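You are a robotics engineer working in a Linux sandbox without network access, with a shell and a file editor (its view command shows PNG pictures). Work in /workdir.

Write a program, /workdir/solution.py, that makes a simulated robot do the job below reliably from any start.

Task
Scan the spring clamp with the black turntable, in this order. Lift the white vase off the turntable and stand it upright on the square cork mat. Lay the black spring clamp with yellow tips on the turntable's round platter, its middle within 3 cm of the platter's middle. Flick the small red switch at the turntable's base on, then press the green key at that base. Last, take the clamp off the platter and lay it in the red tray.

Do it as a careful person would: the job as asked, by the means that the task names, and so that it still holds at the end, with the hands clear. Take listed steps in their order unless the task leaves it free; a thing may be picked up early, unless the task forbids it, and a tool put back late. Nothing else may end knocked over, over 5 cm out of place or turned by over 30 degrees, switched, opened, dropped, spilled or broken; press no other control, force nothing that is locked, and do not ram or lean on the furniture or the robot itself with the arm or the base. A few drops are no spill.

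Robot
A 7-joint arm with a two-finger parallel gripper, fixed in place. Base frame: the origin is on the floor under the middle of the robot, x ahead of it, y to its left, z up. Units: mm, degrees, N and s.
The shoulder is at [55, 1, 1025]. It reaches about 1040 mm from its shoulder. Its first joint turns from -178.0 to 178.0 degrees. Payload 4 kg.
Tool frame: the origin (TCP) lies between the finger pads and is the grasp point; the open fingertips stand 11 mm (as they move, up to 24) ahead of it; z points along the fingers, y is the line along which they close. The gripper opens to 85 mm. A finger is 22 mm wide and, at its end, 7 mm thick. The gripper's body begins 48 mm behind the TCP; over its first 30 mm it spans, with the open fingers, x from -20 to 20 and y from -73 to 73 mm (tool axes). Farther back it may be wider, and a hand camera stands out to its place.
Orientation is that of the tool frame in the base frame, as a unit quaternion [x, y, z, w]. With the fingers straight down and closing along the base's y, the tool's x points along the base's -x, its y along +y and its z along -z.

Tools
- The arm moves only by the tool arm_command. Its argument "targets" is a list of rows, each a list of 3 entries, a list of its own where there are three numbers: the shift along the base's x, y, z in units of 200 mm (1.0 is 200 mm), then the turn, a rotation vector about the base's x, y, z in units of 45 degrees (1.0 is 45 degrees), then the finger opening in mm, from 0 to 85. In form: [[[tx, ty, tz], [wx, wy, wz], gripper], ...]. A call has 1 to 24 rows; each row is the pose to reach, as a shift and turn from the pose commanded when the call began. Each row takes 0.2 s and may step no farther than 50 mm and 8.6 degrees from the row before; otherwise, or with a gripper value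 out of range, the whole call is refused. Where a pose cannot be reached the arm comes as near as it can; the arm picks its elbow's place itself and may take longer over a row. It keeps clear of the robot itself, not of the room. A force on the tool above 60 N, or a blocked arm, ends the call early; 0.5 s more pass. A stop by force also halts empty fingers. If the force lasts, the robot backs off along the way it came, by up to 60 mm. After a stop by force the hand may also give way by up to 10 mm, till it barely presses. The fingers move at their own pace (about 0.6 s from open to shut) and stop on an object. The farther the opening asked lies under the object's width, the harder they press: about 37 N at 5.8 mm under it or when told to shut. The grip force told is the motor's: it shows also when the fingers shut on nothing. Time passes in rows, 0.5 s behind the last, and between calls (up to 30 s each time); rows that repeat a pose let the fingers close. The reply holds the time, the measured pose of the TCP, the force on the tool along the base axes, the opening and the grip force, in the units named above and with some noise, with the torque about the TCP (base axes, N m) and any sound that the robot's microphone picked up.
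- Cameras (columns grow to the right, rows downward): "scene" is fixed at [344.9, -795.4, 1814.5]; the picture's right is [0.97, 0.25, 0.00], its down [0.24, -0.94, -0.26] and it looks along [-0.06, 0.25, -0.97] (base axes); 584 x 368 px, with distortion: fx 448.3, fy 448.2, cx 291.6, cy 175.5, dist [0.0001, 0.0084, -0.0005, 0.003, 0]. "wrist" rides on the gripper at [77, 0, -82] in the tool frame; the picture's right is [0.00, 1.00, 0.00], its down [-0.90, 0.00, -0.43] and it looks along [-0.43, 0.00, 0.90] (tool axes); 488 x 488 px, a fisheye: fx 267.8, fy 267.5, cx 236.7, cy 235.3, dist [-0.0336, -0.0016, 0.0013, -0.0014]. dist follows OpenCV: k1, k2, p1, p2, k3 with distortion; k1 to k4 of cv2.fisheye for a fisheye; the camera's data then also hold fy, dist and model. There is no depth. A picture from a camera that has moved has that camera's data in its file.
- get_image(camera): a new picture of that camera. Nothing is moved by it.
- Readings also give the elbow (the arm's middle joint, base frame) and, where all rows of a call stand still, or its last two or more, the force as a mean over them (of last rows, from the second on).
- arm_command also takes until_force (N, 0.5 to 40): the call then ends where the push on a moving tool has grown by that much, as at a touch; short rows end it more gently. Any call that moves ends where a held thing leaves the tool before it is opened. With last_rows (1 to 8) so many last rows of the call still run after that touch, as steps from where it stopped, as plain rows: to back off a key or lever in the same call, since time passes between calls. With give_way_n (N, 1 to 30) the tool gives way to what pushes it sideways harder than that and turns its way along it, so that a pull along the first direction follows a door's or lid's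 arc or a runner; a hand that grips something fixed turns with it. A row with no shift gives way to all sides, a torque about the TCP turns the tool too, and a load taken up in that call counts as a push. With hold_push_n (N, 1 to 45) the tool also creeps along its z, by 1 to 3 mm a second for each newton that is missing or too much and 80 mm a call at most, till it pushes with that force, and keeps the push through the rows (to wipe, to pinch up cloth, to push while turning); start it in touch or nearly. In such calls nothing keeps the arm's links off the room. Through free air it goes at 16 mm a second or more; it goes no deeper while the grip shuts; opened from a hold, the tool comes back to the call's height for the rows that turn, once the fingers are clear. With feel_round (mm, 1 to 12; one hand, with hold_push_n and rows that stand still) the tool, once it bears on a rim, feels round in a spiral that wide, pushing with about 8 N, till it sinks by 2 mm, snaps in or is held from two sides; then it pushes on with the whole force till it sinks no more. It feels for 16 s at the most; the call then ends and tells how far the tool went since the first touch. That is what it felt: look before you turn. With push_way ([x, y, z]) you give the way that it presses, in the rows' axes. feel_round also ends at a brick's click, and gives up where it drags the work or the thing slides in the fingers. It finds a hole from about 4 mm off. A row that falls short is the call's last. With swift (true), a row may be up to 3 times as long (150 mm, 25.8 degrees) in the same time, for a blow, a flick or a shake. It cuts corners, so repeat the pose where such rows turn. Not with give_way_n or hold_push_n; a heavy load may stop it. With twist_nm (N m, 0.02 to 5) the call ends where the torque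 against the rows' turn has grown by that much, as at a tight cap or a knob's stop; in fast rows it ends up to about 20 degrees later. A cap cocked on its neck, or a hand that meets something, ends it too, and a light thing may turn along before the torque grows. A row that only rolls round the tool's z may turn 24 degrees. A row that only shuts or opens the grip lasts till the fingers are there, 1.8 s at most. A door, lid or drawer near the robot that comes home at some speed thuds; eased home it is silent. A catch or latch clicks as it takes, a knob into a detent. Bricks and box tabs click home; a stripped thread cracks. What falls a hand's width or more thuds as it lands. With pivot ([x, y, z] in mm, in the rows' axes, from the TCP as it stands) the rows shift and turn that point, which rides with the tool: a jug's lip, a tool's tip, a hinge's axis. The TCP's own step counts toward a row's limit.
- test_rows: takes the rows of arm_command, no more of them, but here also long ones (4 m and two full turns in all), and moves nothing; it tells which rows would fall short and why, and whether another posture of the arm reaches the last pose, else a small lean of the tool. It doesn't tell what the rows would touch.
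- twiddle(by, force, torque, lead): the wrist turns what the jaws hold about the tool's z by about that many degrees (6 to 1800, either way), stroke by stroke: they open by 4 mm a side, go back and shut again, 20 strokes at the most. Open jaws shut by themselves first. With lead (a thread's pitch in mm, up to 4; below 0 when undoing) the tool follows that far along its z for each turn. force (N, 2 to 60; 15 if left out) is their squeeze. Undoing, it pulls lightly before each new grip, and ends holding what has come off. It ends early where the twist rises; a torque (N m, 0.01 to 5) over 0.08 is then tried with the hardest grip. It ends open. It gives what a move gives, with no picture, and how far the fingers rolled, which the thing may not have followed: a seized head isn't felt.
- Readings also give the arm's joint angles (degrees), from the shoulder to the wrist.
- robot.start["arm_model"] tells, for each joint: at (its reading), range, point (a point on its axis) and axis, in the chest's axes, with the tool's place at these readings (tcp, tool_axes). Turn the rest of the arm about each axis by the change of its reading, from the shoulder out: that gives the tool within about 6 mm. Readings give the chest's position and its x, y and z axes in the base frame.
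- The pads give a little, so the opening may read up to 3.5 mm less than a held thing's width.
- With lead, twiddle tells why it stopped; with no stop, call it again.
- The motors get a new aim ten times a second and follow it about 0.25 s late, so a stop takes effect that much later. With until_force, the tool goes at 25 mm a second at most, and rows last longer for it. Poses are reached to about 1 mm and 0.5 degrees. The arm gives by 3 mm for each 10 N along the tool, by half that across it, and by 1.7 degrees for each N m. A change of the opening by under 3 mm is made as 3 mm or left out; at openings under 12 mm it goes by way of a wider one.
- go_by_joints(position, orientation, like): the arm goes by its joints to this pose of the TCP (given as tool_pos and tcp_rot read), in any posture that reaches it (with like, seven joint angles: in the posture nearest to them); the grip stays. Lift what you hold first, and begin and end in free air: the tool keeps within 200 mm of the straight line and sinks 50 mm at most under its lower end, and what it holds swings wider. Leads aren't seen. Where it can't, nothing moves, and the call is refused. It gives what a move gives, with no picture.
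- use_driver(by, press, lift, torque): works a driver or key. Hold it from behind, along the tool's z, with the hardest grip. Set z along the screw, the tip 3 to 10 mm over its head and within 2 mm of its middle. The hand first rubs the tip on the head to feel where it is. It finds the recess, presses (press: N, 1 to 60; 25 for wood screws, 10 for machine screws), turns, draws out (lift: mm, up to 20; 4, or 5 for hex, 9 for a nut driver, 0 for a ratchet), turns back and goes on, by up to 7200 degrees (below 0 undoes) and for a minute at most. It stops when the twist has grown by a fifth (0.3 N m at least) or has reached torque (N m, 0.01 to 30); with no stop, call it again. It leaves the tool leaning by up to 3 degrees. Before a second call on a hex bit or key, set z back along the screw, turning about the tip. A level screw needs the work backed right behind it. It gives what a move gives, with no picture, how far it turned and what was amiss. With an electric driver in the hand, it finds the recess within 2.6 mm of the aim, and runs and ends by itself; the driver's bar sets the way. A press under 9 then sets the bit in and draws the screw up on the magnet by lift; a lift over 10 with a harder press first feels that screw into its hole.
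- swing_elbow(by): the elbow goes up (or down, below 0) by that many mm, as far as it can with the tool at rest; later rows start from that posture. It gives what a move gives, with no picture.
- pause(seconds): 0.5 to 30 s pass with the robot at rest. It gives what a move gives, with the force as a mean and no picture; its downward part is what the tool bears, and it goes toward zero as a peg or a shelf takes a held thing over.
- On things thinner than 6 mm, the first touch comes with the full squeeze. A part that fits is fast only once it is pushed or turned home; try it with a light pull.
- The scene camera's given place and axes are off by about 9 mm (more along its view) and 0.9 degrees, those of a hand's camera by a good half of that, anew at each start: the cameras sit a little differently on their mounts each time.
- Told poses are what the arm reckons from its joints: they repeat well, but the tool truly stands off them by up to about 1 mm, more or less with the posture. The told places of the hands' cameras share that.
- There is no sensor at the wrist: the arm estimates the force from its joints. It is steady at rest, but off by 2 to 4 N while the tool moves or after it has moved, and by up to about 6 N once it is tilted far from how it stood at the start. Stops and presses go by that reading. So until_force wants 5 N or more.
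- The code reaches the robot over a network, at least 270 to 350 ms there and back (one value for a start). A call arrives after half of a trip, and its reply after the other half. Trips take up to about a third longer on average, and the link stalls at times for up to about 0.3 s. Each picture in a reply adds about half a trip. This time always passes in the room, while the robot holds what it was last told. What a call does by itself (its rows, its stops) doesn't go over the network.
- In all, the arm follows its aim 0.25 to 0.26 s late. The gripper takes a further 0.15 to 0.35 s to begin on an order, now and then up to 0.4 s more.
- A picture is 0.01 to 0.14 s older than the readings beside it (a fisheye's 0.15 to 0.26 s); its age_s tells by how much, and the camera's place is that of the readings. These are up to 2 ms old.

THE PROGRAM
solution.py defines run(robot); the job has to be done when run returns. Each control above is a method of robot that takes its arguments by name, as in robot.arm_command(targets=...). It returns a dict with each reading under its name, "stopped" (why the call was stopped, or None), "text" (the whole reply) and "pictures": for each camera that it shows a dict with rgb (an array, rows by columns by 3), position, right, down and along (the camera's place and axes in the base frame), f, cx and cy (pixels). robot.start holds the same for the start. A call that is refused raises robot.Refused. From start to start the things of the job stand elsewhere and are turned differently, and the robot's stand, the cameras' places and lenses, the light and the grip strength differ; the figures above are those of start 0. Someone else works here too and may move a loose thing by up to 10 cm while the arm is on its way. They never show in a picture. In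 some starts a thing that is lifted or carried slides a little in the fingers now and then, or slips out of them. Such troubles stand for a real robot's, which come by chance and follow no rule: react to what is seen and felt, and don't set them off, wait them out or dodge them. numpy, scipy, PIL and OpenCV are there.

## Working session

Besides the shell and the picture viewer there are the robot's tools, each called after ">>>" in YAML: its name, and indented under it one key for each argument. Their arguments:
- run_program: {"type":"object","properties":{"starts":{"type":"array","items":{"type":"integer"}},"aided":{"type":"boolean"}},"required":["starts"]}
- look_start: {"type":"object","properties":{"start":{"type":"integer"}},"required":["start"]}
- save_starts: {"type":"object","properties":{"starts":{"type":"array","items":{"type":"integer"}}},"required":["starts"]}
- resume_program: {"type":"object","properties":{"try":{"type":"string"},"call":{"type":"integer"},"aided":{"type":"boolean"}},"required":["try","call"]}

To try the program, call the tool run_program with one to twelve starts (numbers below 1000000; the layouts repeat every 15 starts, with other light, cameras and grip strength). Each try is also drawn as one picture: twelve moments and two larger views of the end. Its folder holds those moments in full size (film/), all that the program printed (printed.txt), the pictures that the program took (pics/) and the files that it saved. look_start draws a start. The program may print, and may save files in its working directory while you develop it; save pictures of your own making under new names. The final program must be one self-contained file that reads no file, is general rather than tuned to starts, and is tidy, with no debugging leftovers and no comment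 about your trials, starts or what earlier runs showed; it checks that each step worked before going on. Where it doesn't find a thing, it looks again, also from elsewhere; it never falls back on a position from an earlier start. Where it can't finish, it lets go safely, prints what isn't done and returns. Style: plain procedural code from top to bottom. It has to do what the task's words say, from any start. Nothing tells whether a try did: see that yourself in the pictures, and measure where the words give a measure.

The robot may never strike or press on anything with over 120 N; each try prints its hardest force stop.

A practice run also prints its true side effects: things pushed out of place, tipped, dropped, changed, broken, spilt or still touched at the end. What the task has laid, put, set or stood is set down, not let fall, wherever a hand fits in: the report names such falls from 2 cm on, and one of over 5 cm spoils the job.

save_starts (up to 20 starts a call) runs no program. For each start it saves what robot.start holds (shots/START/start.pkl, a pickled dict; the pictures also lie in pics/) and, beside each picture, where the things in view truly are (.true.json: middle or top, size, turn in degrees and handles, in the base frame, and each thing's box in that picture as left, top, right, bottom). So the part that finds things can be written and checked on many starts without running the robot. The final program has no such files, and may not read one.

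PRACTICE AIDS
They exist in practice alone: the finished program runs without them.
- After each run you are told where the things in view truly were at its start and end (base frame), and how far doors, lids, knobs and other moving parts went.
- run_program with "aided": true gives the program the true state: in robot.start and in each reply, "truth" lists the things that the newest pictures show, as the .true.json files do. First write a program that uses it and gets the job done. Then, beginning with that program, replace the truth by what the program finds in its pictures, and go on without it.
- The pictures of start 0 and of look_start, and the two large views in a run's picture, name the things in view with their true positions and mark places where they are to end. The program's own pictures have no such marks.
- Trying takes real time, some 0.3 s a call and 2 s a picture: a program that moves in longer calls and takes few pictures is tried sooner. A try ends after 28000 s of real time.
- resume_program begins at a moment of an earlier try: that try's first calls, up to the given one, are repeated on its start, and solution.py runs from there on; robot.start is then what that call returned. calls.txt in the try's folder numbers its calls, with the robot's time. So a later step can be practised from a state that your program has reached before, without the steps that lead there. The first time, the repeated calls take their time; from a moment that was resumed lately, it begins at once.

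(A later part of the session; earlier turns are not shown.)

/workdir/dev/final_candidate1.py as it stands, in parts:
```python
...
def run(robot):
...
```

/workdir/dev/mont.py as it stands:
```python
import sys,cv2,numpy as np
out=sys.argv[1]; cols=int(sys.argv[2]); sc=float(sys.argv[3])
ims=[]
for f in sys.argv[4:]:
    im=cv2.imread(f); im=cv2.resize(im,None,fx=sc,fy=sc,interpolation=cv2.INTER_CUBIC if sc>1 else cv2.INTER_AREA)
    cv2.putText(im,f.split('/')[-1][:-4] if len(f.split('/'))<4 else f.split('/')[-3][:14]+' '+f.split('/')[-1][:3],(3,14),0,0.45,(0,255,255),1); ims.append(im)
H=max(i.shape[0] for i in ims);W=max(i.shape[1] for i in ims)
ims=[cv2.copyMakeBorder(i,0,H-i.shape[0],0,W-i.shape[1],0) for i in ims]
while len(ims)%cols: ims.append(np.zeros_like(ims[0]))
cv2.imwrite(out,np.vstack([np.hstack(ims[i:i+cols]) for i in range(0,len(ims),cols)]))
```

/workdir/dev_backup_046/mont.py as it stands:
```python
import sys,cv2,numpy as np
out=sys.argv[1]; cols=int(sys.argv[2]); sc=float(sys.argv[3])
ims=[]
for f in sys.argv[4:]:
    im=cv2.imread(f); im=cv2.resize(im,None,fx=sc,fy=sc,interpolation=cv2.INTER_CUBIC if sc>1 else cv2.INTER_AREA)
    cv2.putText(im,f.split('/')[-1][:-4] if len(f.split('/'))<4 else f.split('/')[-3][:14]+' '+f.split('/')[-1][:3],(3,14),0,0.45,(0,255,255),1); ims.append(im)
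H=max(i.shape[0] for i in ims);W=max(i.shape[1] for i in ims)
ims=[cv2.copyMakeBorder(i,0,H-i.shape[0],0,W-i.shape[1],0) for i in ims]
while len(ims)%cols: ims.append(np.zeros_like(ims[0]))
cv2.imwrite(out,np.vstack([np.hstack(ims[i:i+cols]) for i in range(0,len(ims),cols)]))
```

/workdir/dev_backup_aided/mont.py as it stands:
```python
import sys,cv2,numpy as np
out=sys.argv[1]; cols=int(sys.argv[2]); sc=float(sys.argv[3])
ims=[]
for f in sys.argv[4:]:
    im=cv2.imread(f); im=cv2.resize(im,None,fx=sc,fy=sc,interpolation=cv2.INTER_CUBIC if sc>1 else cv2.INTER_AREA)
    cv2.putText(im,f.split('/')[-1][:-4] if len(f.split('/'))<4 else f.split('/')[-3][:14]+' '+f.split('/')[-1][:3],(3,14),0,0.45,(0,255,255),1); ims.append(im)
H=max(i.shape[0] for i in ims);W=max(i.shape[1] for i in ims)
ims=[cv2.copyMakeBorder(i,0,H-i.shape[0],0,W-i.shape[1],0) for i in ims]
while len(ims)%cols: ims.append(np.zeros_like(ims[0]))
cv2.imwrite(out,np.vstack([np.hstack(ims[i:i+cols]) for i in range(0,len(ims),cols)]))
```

View /tmp/ends.png

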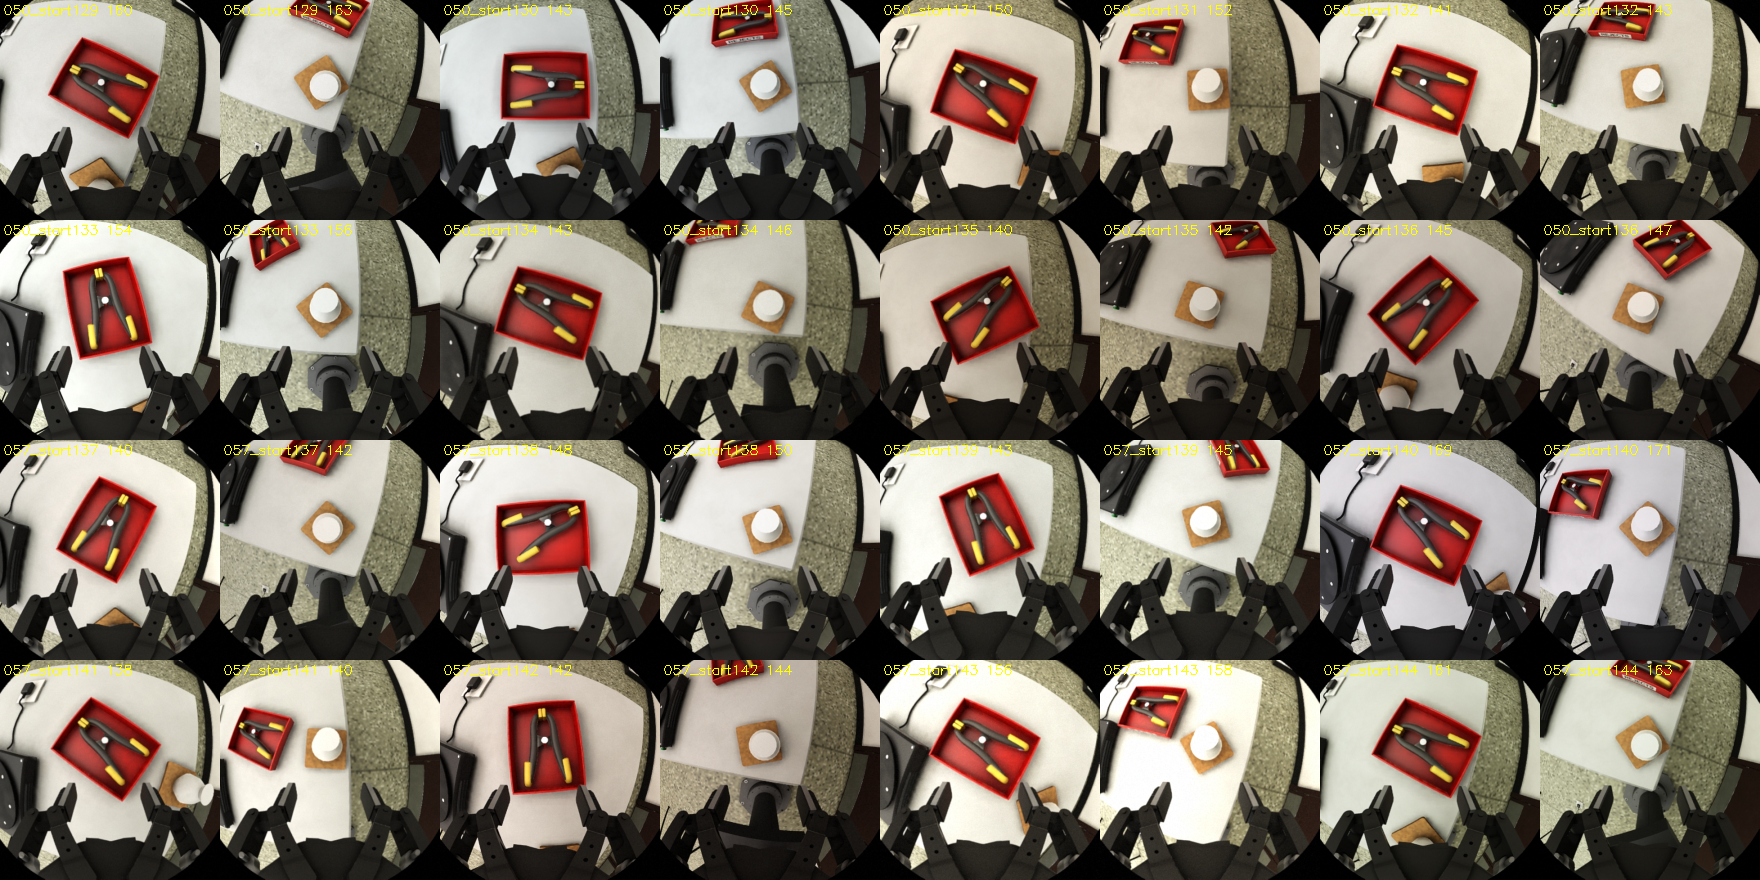

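>>> run_program:
  starts: [145,146,147,148,149,150,151,152,153,154,155,156]

```text
start 145: the program ran to its end; ended at 229 s after 115 calls; force stops 0; side effects: none; picture: runs/058_start145/film.png
truly, at the start (base frame, mm): plaster vase model middle [744.0, -132.0, 837.0], turned 51.0 degrees; cork box liner middle [368.0, -388.0, 725.0], turned -19.0 degrees; spring clamp middle [485.0, -244.0, 732.0], turned -45.0 degrees; scanner platter top [700.0, -106.0, 787.0], turned -135.0 degrees; scanner turntable power switch middle [668.0, 50.0, 742.0], turned to -0.0 degrees (shut 0.0, open 50.0); reject tray middle [541.0, -503.0, 737.0], turned -136.0 degrees
truly, at the end (base frame, mm): plaster vase model middle [368.0, -389.0, 780.0], turned -3.0 degrees; cork box liner middle [368.0, -388.0, 725.0], turned -19.0 degrees; spring clamp middle [557.0, -517.0, 736.0], turned -135.0 degrees; scanner platter top [700.0, -106.0, 787.0], turned -135.0 degrees; scanner turntable power switch middle [668.0, 50.0, 753.0], turned to 50.0 degrees (shut 0.0, open 50.0); scanner turntable scan key middle [551.0, -77.0, 748.0], slid to -0.0 (shut 0.0, open 4.0); reject tray middle [541.0, -503.0, 737.0], turned -136.0 degrees
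truly, parts that move: scanner turntable power switch turns from 0 (shut) to 50 (open) degrees: -0 at the start, -0 to 50 on the way, 50 at the end; scanner turntable platter turns from 0 (shut) to 360 (open) degrees: 0 at the start, -0.5 to 0 on the way, -0.4 at the end; laser welder emergency stop slides from 0 (shut) to 8 (open) mm: 0 at the start, 0 to 0 on the way, 0 at the end; scanner turntable scan key slides from 0 (shut) to 4 (open) mm: -0 at the start, -0 to 4 on the way, -0 at the end
Done: the vase stands on the mat, the clamp was scanned and lies in the tray.

start 146: the program ran to its end; ended at 230 s after 118 calls; force stops 0; side effects: none; picture: runs/058_start146/film.png
truly, at the start (base frame, mm): plaster vase model middle [890.0, -70.0, 837.0], turned -37.0 degrees; cork box liner middle [544.0, -459.0, 725.0], turned 141.0 degrees; spring clamp middle [591.0, -246.0, 732.0], turned -45.0 degrees; scanner platter top [841.0, -106.0, 787.0], turned -135.0 degrees; scanner turntable power switch middle [810.0, 50.0, 742.0], turned to -0.0 degrees (shut 0.0, open 50.0); scanner turntable scan key middle [692.0, -77.0, 748.0], slid to -0.0 (shut 0.0, open 4.0); reject tray middle [771.0, -437.0, 737.0], turned -142.0 degrees
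truly, at the end (base frame, mm): plaster vase model middle [545.0, -459.0, 780.0], turned -48.0 degrees; cork box liner middle [544.0, -459.0, 725.0], turned 141.0 degrees; spring clamp middle [775.0, -427.0, 736.0], turned 21.0 degrees; scanner platter top [841.0, -106.0, 787.0], turned -135.0 degrees; scanner turntable power switch middle [810.0, 50.0, 753.0], turned to 50.0 degrees (shut 0.0, open 50.0); scanner turntable scan key middle [692.0, -77.0, 748.0], slid to -0.0 (shut 0.0, open 4.0); reject tray middle [769.0, -437.0, 737.0], turned -142.0 degrees
truly, parts that move: scanner turntable power switch turns from 0 (shut) to 50 (open) degrees: -0 at the start, -0 to 50 on the way, 50 at the end; scanner turntable scan key slides from 0 (shut) to 4 (open) mm: -0 at the start, -0 to 4 on the way, -0 at the end; scanner turntable platter turns from 0 (shut) to 360 (open) degrees: 0 at the start, 0 to 0.3 on the way, 0.3 at the end; laser welder emergency stop slides from 0 (shut) to 8 (open) mm: 0 at the start, 0 to 0 on the way, 0 at the end
Done: the vase stands on the mat, the clamp was scanned and lies in the tray.

start 147: the program ran to its end; ended at 228 s after 116 calls; force stops 0; side effects: none; picture: runs/058_start147/film.png
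truly, at the start (base frame, mm): plaster vase model middle [828.0, 2.0, 837.0], turned -132.0 degrees; cork box liner middle [523.0, -258.0, 725.0], turned -22.0 degrees; spring clamp middle [626.0, -192.0, 732.0], turned -45.0 degrees; scanner platter top [771.0, -35.0, 787.0], turned -135.0 degrees; scanner turntable power switch middle [739.0, 121.0, 742.0], turned to -0.0 degrees (shut 0.0, open 50.0); scanner turntable scan key middle [622.0, -6.0, 748.0], slid to -0.0 (shut 0.0, open 4.0); reject tray middle [743.0, -318.0, 737.0], turned -135.0 degrees; scanner turntable platter middle [771.0, -35.0, 782.0], turned to 0.0 degrees (shut 0.0, open 360.0); scanner turntable middle [771.0, -35.0, 747.0], turned -135.0 degrees
truly, at the end (base frame, mm): plaster vase model middle [510.0, -265.0, 780.0], turned 168.0 degrees; cork box liner middle [523.0, -258.0, 725.0], turned -22.0 degrees; spring clamp middle [735.0, -306.0, 736.0], turned 39.0 degrees; scanner platter top [771.0, -35.0, 787.0], turned -135.0 degrees; scanner turntable power switch middle [739.0, 121.0, 753.0], turned to 50.0 degrees (shut 0.0, open 50.0); scanner turntable scan key middle [622.0, -6.0, 748.0], slid to -0.0 (shut 0.0, open 4.0); reject tray middle [742.0, -318.0, 737.0], turned -135.0 degrees
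truly, parts that move: scanner turntable power switch turns from 0 (shut) to 50 (open) degrees: -0 at the start, -0 to 50 on the way, 50 at the end; scanner turntable scan key slides from 0 (shut) to 4 (open) mm: -0 at the start, -0 to 4 on the way, -0 at the end; scanner turntable platter turns from 0 (shut) to 360 (open) degrees: 0 at the start, 0 to 0.1 on the way, 0.1 at the end; laser welder emergency stop slides from 0 (shut) to 8 (open) mm: 0 at the start, 0 to 0 on the way, 0 at the end
Done: the vase stands on the mat, the clamp was scanned and lies in the tray.

start 148: the program ran to its end; ended at 225 s after 122 calls; force stops 0; side effects: none; picture: runs/058_start148/film.png
truly, at the start (base frame, mm): plaster vase model middle [549.0, -597.0, 837.0], turned 17.0 degrees; cork box liner middle [94.0, -512.0, 725.0], turned 42.0 degrees; spring clamp middle [310.0, -476.0, 732.0], turned -90.0 degrees; scanner platter top [520.0, -570.0, 787.0], turned 180.0 degrees; scanner turntable power switch middle [608.0, -438.0, 742.0], turned to -0.0 degrees (shut 0.0, open 50.0); scanner turntable scan key middle [435.0, -444.0, 748.0], slid to -0.0 (shut 0.0, open 4.0); reject tray middle [280.0, -740.0, 737.0], turned 119.0 degrees
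truly, at the end (base frame, mm): plaster vase model middle [93.0, -511.0, 780.0], turned 2.0 degrees; cork box liner middle [94.0, -512.0, 725.0], turned 42.0 degrees; spring clamp middle [299.0, -728.0, 736.0], turned -60.0 degrees; scanner platter top [520.0, -571.0, 787.0], turned -178.0 degrees; scanner turntable power switch middle [609.0, -438.0, 753.0], turned to 50.0 degrees (shut 0.0, open 50.0); scanner turntable scan key middle [436.0, -444.0, 748.0], slid to -0.0 (shut 0.0, open 4.0); reject tray middle [280.0, -740.0, 737.0], turned 119.0 degrees
truly, parts that move: scanner turntable power switch turns from 0 (shut) to 50 (open) degrees: -0 at the start, -0 to 50 on the way, 50 at the end; scanner turntable scan key slides from 0 (shut) to 4 (open) mm: -0 at the start, -0 to 4 on the way, -0 at the end; scanner turntable platter turns from 0 (shut) to 360 (open) degrees: 0 at the start, 0 to 3.9 on the way, 2.5 at the end; laser welder emergency stop slides from 0 (shut) to 8 (open) mm: 0 at the start, 0 to 0 on the way, 0 at the end
Done: the vase stands on the mat, the clamp was scanned and lies in the tray.

start 149: the program ran to its end; ended at 256 s after 132 calls; force stops 0; side effects: none; picture: runs/058_start149/film.png
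truly, at the start (base frame, mm): plaster vase model middle [559.0, -605.0, 837.0], turned -77.0 degrees; cork box liner middle [102.0, -470.0, 725.0], turned -111.0 degrees; spring clamp middle [220.0, -568.0, 732.0], turned -90.0 degrees; scanner platter top [520.0, -570.0, 787.0], turned 180.0 degrees; scanner turntable power switch middle [608.0, -438.0, 742.0], turned to -0.0 degrees (shut 0.0, open 50.0); scanner turntable scan key middle [435.0, -444.0, 748.0], slid to -0.0 (shut 0.0, open 4.0); reject tray middle [300.0, -750.0, 737.0], turned 180.0 degrees; scanner turntable platter middle [520.0, -570.0, 782.0], turned to 0.0 degrees (shut 0.0, open 360.0)
truly, at the end (base frame, mm): plaster vase model middle [100.0, -467.0, 780.0], turned -86.0 degrees; cork box liner middle [102.0, -470.0, 725.0], turned -111.0 degrees; spring clamp middle [305.0, -741.0, 736.0], turned -10.0 degrees; scanner platter top [520.0, -571.0, 787.0], turned -180.0 degrees; scanner turntable power switch middle [609.0, -438.0, 753.0], turned to 50.0 degrees (shut 0.0, open 50.0); scanner turntable scan key middle [436.0, -444.0, 748.0], slid to -0.0 (shut 0.0, open 4.0); reject tray middle [300.0, -750.0, 737.0], turned 180.0 degrees
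truly, parts that move: scanner turntable power switch turns from 0 (shut) to 50 (open) degrees: -0 at the start, -0 to 50 on the way, 50 at the end; scanner turntable scan key slides from 0 (shut) to 4 (open) mm: -0 at the start, -0 to 4 on the way, -0 at the end; scanner turntable platter turns from 0 (shut) to 360 (open) degrees: 0 at the start, 0 to 0.9 on the way, 0.6 at the end; laser welder emergency stop slides from 0 (shut) to 8 (open) mm: 0 at the start, 0 to 0 on the way, 0 at the end
Done: the vase stands on the mat, the clamp was scanned and lies in the tray.

start 150: the program ran to its end; ended at 227 s after 115 calls; force stops 0; side effects: none; picture: runs/058_start150/film.png
truly, at the start (base frame, mm): plaster vase model middle [526.0, -714.0, 837.0], turned 50.0 degrees; cork box liner middle [196.0, -596.0, 725.0], turned 82.0 degrees; spring clamp middle [325.0, -656.0, 732.0], turned -90.0 degrees; scanner platter top [520.0, -670.0, 787.0], turned 180.0 degrees; scanner turntable power switch middle [608.0, -538.0, 742.0], turned to -0.0 degrees (shut 0.0, open 50.0); scanner turntable scan key middle [435.0, -544.0, 748.0], slid to -0.0 (shut 0.0, open 4.0); reject tray middle [109.0, -852.0, 737.0], turned 28.0 degrees
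truly, at the end (base frame, mm): plaster vase model middle [182.0, -590.0, 780.0], turned -7.0 degrees; cork box liner middle [196.0, -596.0, 725.0], turned 82.0 degrees; spring clamp middle [127.0, -883.0, 736.0], turned -132.0 degrees; scanner platter top [520.0, -670.0, 787.0], turned 180.0 degrees; scanner turntable power switch middle [608.0, -538.0, 753.0], turned to 50.0 degrees (shut 0.0, open 50.0); scanner turntable scan key middle [435.0, -544.0, 748.0], slid to -0.0 (shut 0.0, open 4.0); reject tray middle [109.0, -849.0, 737.0], turned 28.0 degrees
truly, parts that move: scanner turntable power switch turns from 0 (shut) to 50 (open) degrees: -0 at the start, -0 to 50 on the way, 50 at the end; scanner turntable scan key slides from 0 (shut) to 4 (open) mm: -0 at the start, -0 to 4 on the way, -0 at the end; scanner turntable platter turns from 0 (shut) to 360 (open) degrees: 0 at the start, -0.2 to 0 on the way, -0.1 at the end; laser welder emergency stop slides from 0 (shut) to 8 (open) mm: 0 at the start, 0 to 0 on the way, 0 at the end
Done: the vase stands on the mat, the clamp was scanned and lies in the tray.

start 151: the program ran to its end; ended at 263 s after 125 calls; force stops 0; side effects: none; picture: runs/058_start151/film.png
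truly, at the start (base frame, mm): plaster vase model middle [499.0, 545.0, 837.0], turned 35.0 degrees; cork box liner middle [467.0, 270.0, 725.0], turned 9.0 degrees; spring clamp middle [407.0, 400.0, 732.0], turned 0.0 degrees; scanner platter top [520.0, 570.0, 787.0], turned -90.0 degrees; scanner turntable power switch middle [387.0, 658.0, 742.0], turned to -0.0 degrees (shut 0.0, open 50.0); scanner turntable scan key middle [394.0, 485.0, 748.0], slid to -0.0 (shut 0.0, open 4.0); reject tray middle [674.0, 285.0, 737.0], turned 160.0 degrees
truly, at the end (base frame, mm): plaster vase model middle [473.0, 257.0, 780.0], turned 29.0 degrees; cork box liner middle [467.0, 270.0, 725.0], turned 9.0 degrees; spring clamp middle [681.0, 307.0, 736.0], turned -19.0 degrees; scanner platter top [520.0, 570.0, 787.0], turned -92.0 degrees; scanner turntable power switch middle [387.0, 658.0, 753.0], turned to 50.0 degrees (shut 0.0, open 50.0); scanner turntable scan key middle [394.0, 485.0, 748.0], slid to -0.0 (shut 0.0, open 4.0); reject tray middle [674.0, 285.0, 737.0], turned 160.0 degrees; scanner turntable platter middle [520.0, 570.0, 782.0], turned to -2.5 degrees (shut 0.0, open 360.0)
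truly, parts that move: scanner turntable power switch turns from 0 (shut) to 50 (open) degrees: -0 at the start, -0 to 50 on the way, 50 at the end; scanner turntable scan key slides from 0 (shut) to 4 (open) mm: -0 at the start, -0 to 4 on the way, -0 at the end; scanner turntable platter turns from 0 (shut) to 360 (open) degrees: 0 at the start, -2.5 to 0 on the way, -2.5 at the end; laser welder emergency stop slides from 0 (shut) to 8 (open) mm: 0 at the start, 0 to 0 on the way, 0 at the end
Done: the vase stands on the mat, the clamp was scanned and lies in the tray.

start 152: the program ran to its end; ended at 235 s after 123 calls; force stops 0; side effects: none; picture: runs/058_start152/film.png
truly, at the start (base frame, mm): plaster vase model middle [815.0, 44.0, 837.0], turned -82.0 degrees; cork box liner middle [448.0, -206.0, 725.0], turned -70.0 degrees; spring clamp middle [647.0, -91.0, 732.0], turned -45.0 degrees; scanner platter top [771.0, 36.0, 787.0], turned -135.0 degrees; scanner turntable power switch middle [739.0, 192.0, 742.0], turned to -0.0 degrees (shut 0.0, open 50.0); reject tray middle [684.0, -299.0, 737.0], turned 126.0 degrees
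truly, at the end (base frame, mm): plaster vase model middle [448.0, -207.0, 780.0], turned -146.0 degrees; cork box liner middle [448.0, -206.0, 725.0], turned -70.0 degrees; spring clamp middle [702.0, -286.0, 736.0], turned -54.0 degrees; scanner platter top [771.0, 36.0, 787.0], turned -135.0 degrees; scanner turntable power switch middle [741.0, 192.0, 753.0], turned to 50.0 degrees (shut 0.0, open 50.0); scanner turntable scan key middle [622.0, 65.0, 748.0], slid to -0.0 (shut 0.0, open 4.0); reject tray middle [684.0, -299.0, 737.0], turned 126.0 degrees
truly, parts that move: scanner turntable power switch turns from 0 (shut) to 50 (open) degrees: -0 at the start, -0 to 50 on the way, 50 at the end; scanner turntable platter turns from 0 (shut) to 360 (open) degrees: 0 at the start, -0.4 to 0.8 on the way, 0.7 at the end; laser welder emergency stop slides from 0 (shut) to 8 (open) mm: 0 at the start, 0 to 0 on the way, 0 at the end; scanner turntable scan key slides from 0 (shut) to 4 (open) mm: -0 at the start, -0 to 4 on the way, -0 at the end
Done: the vase stands on the mat, the clamp was scanned and lies in the tray.

start 153: the program ran to its end; ended at 244 s after 124 calls; force stops 0; side effects: none; picture: runs/058_start153/film.png
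truly, at the start (base frame, mm): plaster vase model middle [611.0, -593.0, 837.0], turned -157.0 degrees; cork box liner middle [193.0, -538.0, 725.0], turned -57.0 degrees; spring clamp middle [374.0, -581.0, 732.0], turned -90.0 degrees; scanner platter top [620.0, -620.0, 787.0], turned -180.0 degrees; scanner turntable power switch middle [708.0, -487.0, 742.0], turned to -0.0 degrees (shut 0.0, open 50.0); scanner turntable scan key middle [535.0, -494.0, 748.0], slid to -0.0 (shut 0.0, open 4.0); reject tray middle [327.0, -800.0, 737.0], turned 21.0 degrees
truly, at the end (base frame, mm): plaster vase model middle [191.0, -539.0, 780.0], turned 150.0 degrees; cork box liner middle [193.0, -538.0, 725.0], turned -57.0 degrees; spring clamp middle [345.0, -838.0, 736.0], turned -138.0 degrees; scanner platter top [620.0, -620.0, 787.0], turned -180.0 degrees; scanner turntable power switch middle [708.0, -487.0, 753.0], turned to 50.0 degrees (shut 0.0, open 50.0); scanner turntable scan key middle [535.0, -494.0, 748.0], slid to -0.0 (shut 0.0, open 4.0); reject tray middle [328.0, -795.0, 737.0], turned 22.0 degrees
truly, parts that move: scanner turntable power switch turns from 0 (shut) to 50 (open) degrees: -0 at the start, -0 to 50 on the way, 50 at the end; scanner turntable scan key slides from 0 (shut) to 4 (open) mm: -0 at the start, -0 to 4 on the way, -0 at the end; scanner turntable platter turns from 0 (shut) to 360 (open) degrees: 0 at the start, 0 to 0.5 on the way, 0.2 at the end; laser welder emergency stop slides from 0 (shut) to 8 (open) mm: 0 at the start, 0 to 0 on the way, 0 at the end
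Done: the vase stands on the mat, the clamp was scanned and lies in the tray.

start 154: the program ran to its end; ended at 256 s after 125 calls; force stops 0; side effects: none; picture: runs/058_start154/film.png
truly, at the start (base frame, mm): plaster vase model middle [599.0, 504.0, 837.0], turned 22.0 degrees; cork box liner middle [505.0, 165.0, 725.0], turned -144.0 degrees; spring clamp middle [588.0, 343.0, 732.0], turned 0.0 degrees; scanner platter top [570.0, 520.0, 787.0], turned -90.0 degrees; scanner turntable power switch middle [437.0, 608.0, 742.0], turned to -0.0 degrees (shut 0.0, open 50.0); scanner turntable scan key middle [444.0, 435.0, 748.0], slid to -0.0 (shut 0.0, open 4.0); reject tray middle [758.0, 160.0, 737.0], turned -145.0 degrees
truly, at the end (base frame, mm): plaster vase model middle [504.0, 165.0, 780.0], turned 26.0 degrees; cork box liner middle [505.0, 165.0, 725.0], turned -144.0 degrees; spring clamp middle [746.0, 178.0, 736.0], turned 36.0 degrees; scanner platter top [570.0, 520.0, 787.0], turned -90.0 degrees; scanner turntable power switch middle [438.0, 609.0, 753.0], turned to 50.0 degrees (shut 0.0, open 50.0); scanner turntable scan key middle [444.0, 436.0, 748.0], slid to -0.0 (shut 0.0, open 4.0); reject tray middle [758.0, 160.0, 737.0], turned -145.0 degrees
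truly, parts that move: scanner turntable power switch turns from 0 (shut) to 50 (open) degrees: -0 at the start, -0 to 50 on the way, 50 at the end; scanner turntable scan key slides from 0 (shut) to 4 (open) mm: -0 at the start, -0 to 4 on the way, -0 at the end; scanner turntable platter turns from 0 (shut) to 360 (open) degrees: 0 at the start, 0 to 0.6 on the way, 0.5 at the end; laser welder emergency stop slides from 0 (shut) to 8 (open) mm: 0 at the start, 0 to 0 on the way, 0 at the end
Done: the vase stands on the mat, the clamp was scanned and lies in the tray.

start 155: the program ran to its end; ended at 238 s after 122 calls; force stops 0; side effects: none; picture: runs/058_start155/film.png
truly, at the start (base frame, mm): plaster vase model middle [630.0, 597.0, 837.0], turned 176.0 degrees; cork box liner middle [777.0, 129.0, 725.0], turned -36.0 degrees; spring clamp middle [688.0, 352.0, 732.0], turned 0.0 degrees; scanner platter top [670.0, 570.0, 787.0], turned -90.0 degrees; scanner turntable power switch middle [537.0, 658.0, 742.0], turned to -0.0 degrees (shut 0.0, open 50.0); scanner turntable scan key middle [544.0, 485.0, 748.0], slid to -0.0 (shut 0.0, open 4.0); reject tray middle [850.0, 350.0, 737.0], turned -90.0 degrees; scanner turntable platter middle [670.0, 570.0, 782.0], turned to 0.0 degrees (shut 0.0, open 360.0); scanner turntable middle [670.0, 570.0, 747.0], turned -90.0 degrees
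truly, at the end (base frame, mm): plaster vase model middle [778.0, 125.0, 780.0], turned 153.0 degrees; cork box liner middle [777.0, 129.0, 725.0], turned -36.0 degrees; spring clamp middle [846.0, 361.0, 736.0], turned 69.0 degrees; scanner platter top [670.0, 570.0, 787.0], turned -90.0 degrees; scanner turntable power switch middle [537.0, 658.0, 753.0], turned to 50.0 degrees (shut 0.0, open 50.0); scanner turntable scan key middle [544.0, 485.0, 748.0], slid to -0.0 (shut 0.0, open 4.0); reject tray middle [849.0, 348.0, 737.0], turned -90.0 degrees
truly, parts that move: scanner turntable power switch turns from 0 (shut) to 50 (open) degrees: -0 at the start, -0 to 50 on the way, 50 at the end; scanner turntable scan key slides from 0 (shut) to 4 (open) mm: -0 at the start, -0 to 4 on the way, -0 at the end; scanner turntable platter turns from 0 (shut) to 360 (open) degrees: 0 at the start, 0 to 0.3 on the way, 0.1 at the end; laser welder emergency stop slides from 0 (shut) to 8 (open) mm: 0 at the start, 0 to 0 on the way, 0 at the end
Done: the vase stands on the mat, the clamp was scanned and lies in the tray.

start 156: the program ran to its end; ended at 306 s after 147 calls; force stops 0; side effects: none; picture: runs/058_start156/film.png
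truly, at the start (base frame, mm): plaster vase model middle [805.0, -141.0, 837.0], turned 150.0 degrees; cork box liner middle [533.0, -516.0, 725.0], turned 39.0 degrees; spring clamp middle [595.0, -179.0, 732.0], turned -45.0 degrees; scanner platter top [771.0, -106.0, 787.0], turned -135.0 degrees; scanner turntable power switch middle [739.0, 50.0, 742.0], turned to -0.0 degrees (shut 0.0, open 50.0); scanner turntable scan key middle [622.0, -77.0, 748.0], slid to -0.0 (shut 0.0, open 4.0); reject tray middle [705.0, -416.0, 737.0], turned 21.0 degrees
truly, at the end (base frame, mm): plaster vase model middle [533.0, -518.0, 780.0], turned 101.0 degrees; cork box liner middle [533.0, -516.0, 725.0], turned 39.0 degrees; spring clamp middle [721.0, -410.0, 736.0], turned 0.0 degrees; scanner platter top [771.0, -106.0, 787.0], turned -132.0 degrees; scanner turntable power switch middle [740.0, 50.0, 753.0], turned to 50.0 degrees (shut 0.0, open 50.0); scanner turntable scan key middle [622.0, -76.0, 748.0], slid to -0.0 (shut 0.0, open 4.0); reject tray middle [704.0, -419.0, 737.0], turned 21.0 degrees
truly, parts that move: scanner turntable power switch turns from 0 (shut) to 50 (open) degrees: -0 at the start, -0 to 50 on the way, 50 at the end; scanner turntable scan key slides from 0 (shut) to 4 (open) mm: -0 at the start, -0 to 4 on the way, -0 at the end; scanner turntable platter turns from 0 (shut) to 360 (open) degrees: 0 at the start, 0 to 4.7 on the way, 3.1 at the end; laser welder emergency stop slides from 0 (shut) to 8 (open) mm: 0 at the start, 0 to 0 on the way, 0 at the end
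Done: the vase stands on the mat, the clamp was scanned and lies in the tray.
```

```bash
cd /workdir; python dev/measure.py runs/058_start* 2>&1 | tail -30; python dev/mont.py /tmp/m156.png 7 0.5 $(ls runs/058_start156/pics/*wrist.png | tail -28)
```

```text
058_start145 call 94 clamp middle off by 5.1 mm [-0.9  5.1] II.I.I.I.I.I.I.I.I..I.I...................I....I.I..I.I.I...I....I..I............I..I..........I..I.I.I...I....I.I.
058_start146 call 96 clamp middle off by 3.5 mm [-0.7  3.4] II.I.I.I.I.I.I.I.I..I.I.....................I....I.I..I.I.I...I....I..I............I..I..........I..I.I.I...I.....I.I.
058_start147 call 93 clamp middle off by 4.7 mm [0.4 4.6] II.I.I.I.I.I.I.I.I..I.I..................I....I.I..I.I.I...I....I..I............I..I..........I..I.I.I...I.I....I.I.
058_start148 call 101 clamp middle off by 5.0 mm [0.2 5. ] II.I.I.I.I.I.I.I.I..I..I..I.I..................I....I.I..I.I.I...I....I..I.............I..I...........I..I.I.I...I....I.I.
058_start149 call 96 clamp middle off by 6.3 mm [2.4 5.8] II.I.I.I.I.I.I.I.I..I.I....................I....I.I..I.I.I...I....I..I............I..I...........I..I.I.I......I..I.I.I...I.....I.I.
058_start150 call 93 clamp middle off by 4.6 mm [-0.6  4.5] II.I.I.I.I.I.I.I.I..I.I................I....I.I..I.I.I...I....I..I.............I..I...........I..I.I.I...I.....I.I.
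058_start151 call 100 clamp middle off by 5.3 mm [0.9 5.2] II..I.I.I.I.....I.I.I.I..I.I.............I....I.I..I.I.I...I....I..I.................I..I............I..I.I.I...I....I.I.....
058_start152 call 102 clamp middle off by 4.1 mm [0.1 4.1] II.I.I.I.I.I.I.I.I..I.I...................I....I.I..I.I..I..I.I.I...I....I..I............I..I..........I..I.I.I...I....I.I.
058_start153 call 100 clamp middle off by 4.6 mm [-0.5  4.6] II.I.I.I.I.I.I.I.I..I.I..................I....I.I..I.I.I...I....I..I.................I..I............I..I.I.I...I.I.....I.I.
058_start154 call 104 clamp middle off by 2.7 mm [0.4 2.7] II..I.I.I.I.....I.I.I.I..I..I..I.I................I....I.I..I.I.I...I....I..I............I..I............I..I.I.I...I....I.I.
058_start155 call 100 clamp middle off by 4.9 mm [-1.   4.8] II.I.I.I.I.I.I.I.I..I.I...................I....I.I..I.I.I...I....I..I.................I..I...........I..I.I.I...I.....I.I.
058_start156 call 94 clamp middle off by 3.3 mm [-1.4  3. ] II.I.I.I.I.I.I.I.I..I.I..................I....I.I..I.I.I...I....I..I............I..I...........I..I.I.I.......I..I.I.I.......I.I..I.I.I...I....I.I.
```

View /tmp/m156.png

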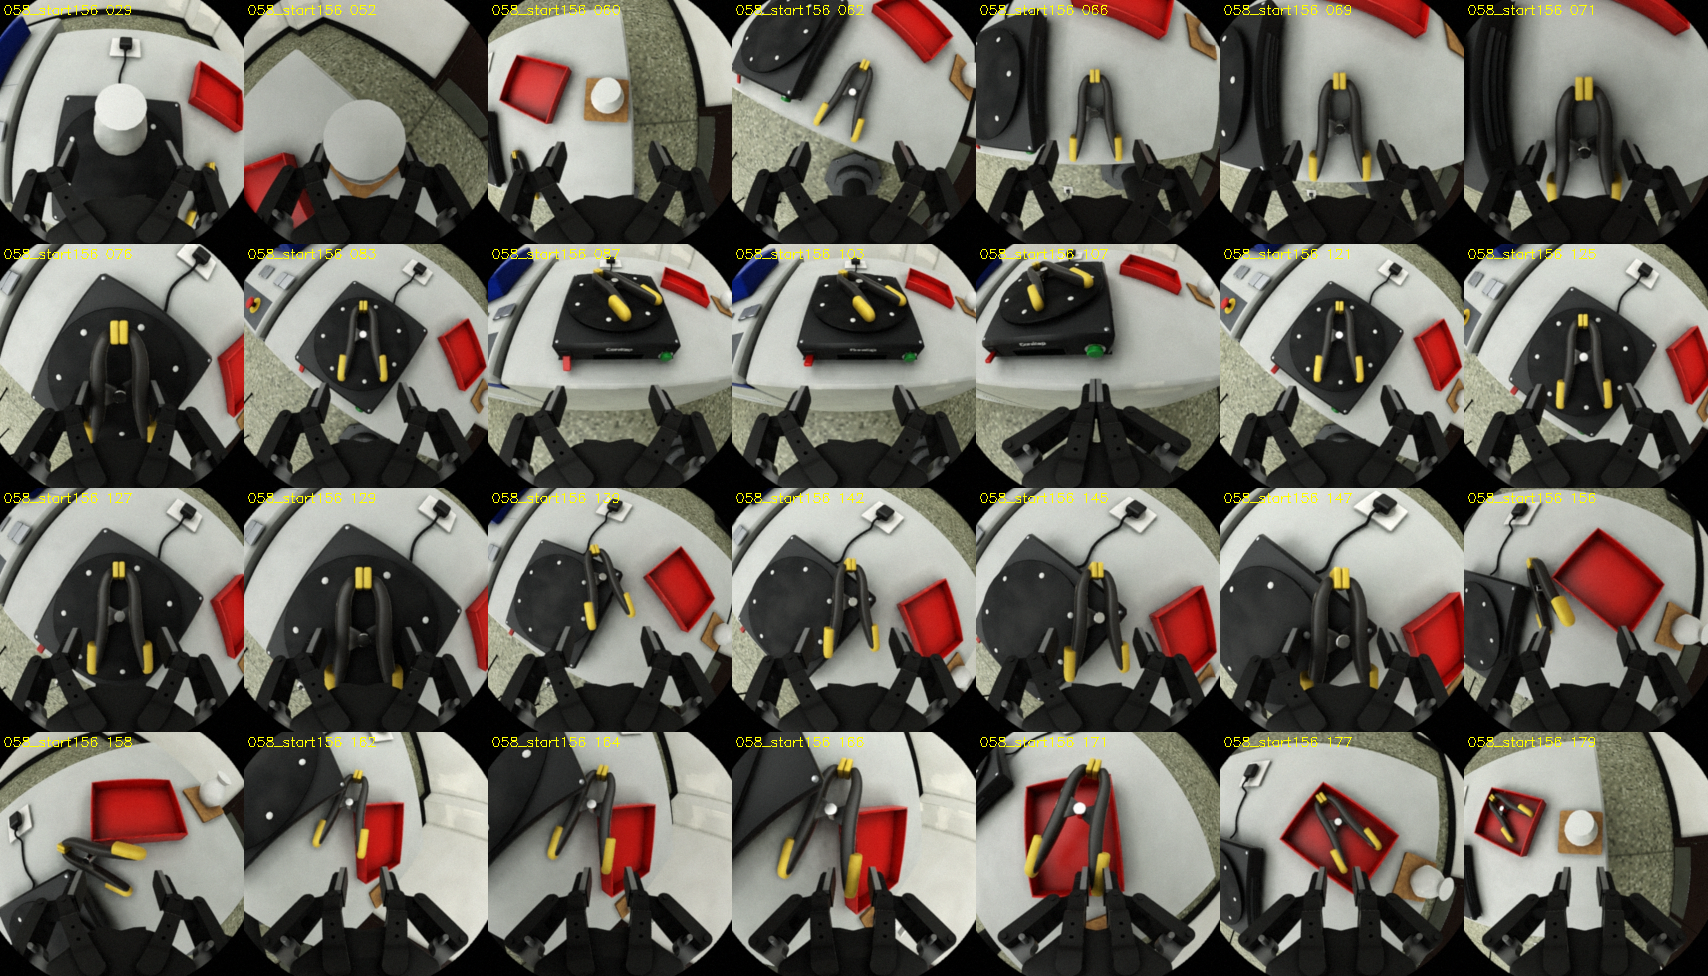

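```bash
cd /workdir && python - <<'E'
import glob,subprocess
def w(d): return sorted(glob.glob(f'runs/{d}/pics/*wrist.png'))
fs=w('058_start149')[-9:-2]+w('058_start148')[8:13]+w('058_start154')[8:11]+w('058_start152')[13:17]+w('057_start143')[13:17]+w('058_start147')[-5:-2]+w('058_start153')[-4:-2]
subprocess.run(['python','dev/mont.py','/tmp/inc.png','7','0.5']+fs)
fs=[]
for d in sorted(glob.glob('runs/058_start*')):
    fs+=sorted(glob.glob(d+'/pics/*wrist.png'))[-2:]
subprocess.run(['python','dev/mont.py','/tmp/ends.png','8','0.42']+fs)
E
```

```text
(no output)
```

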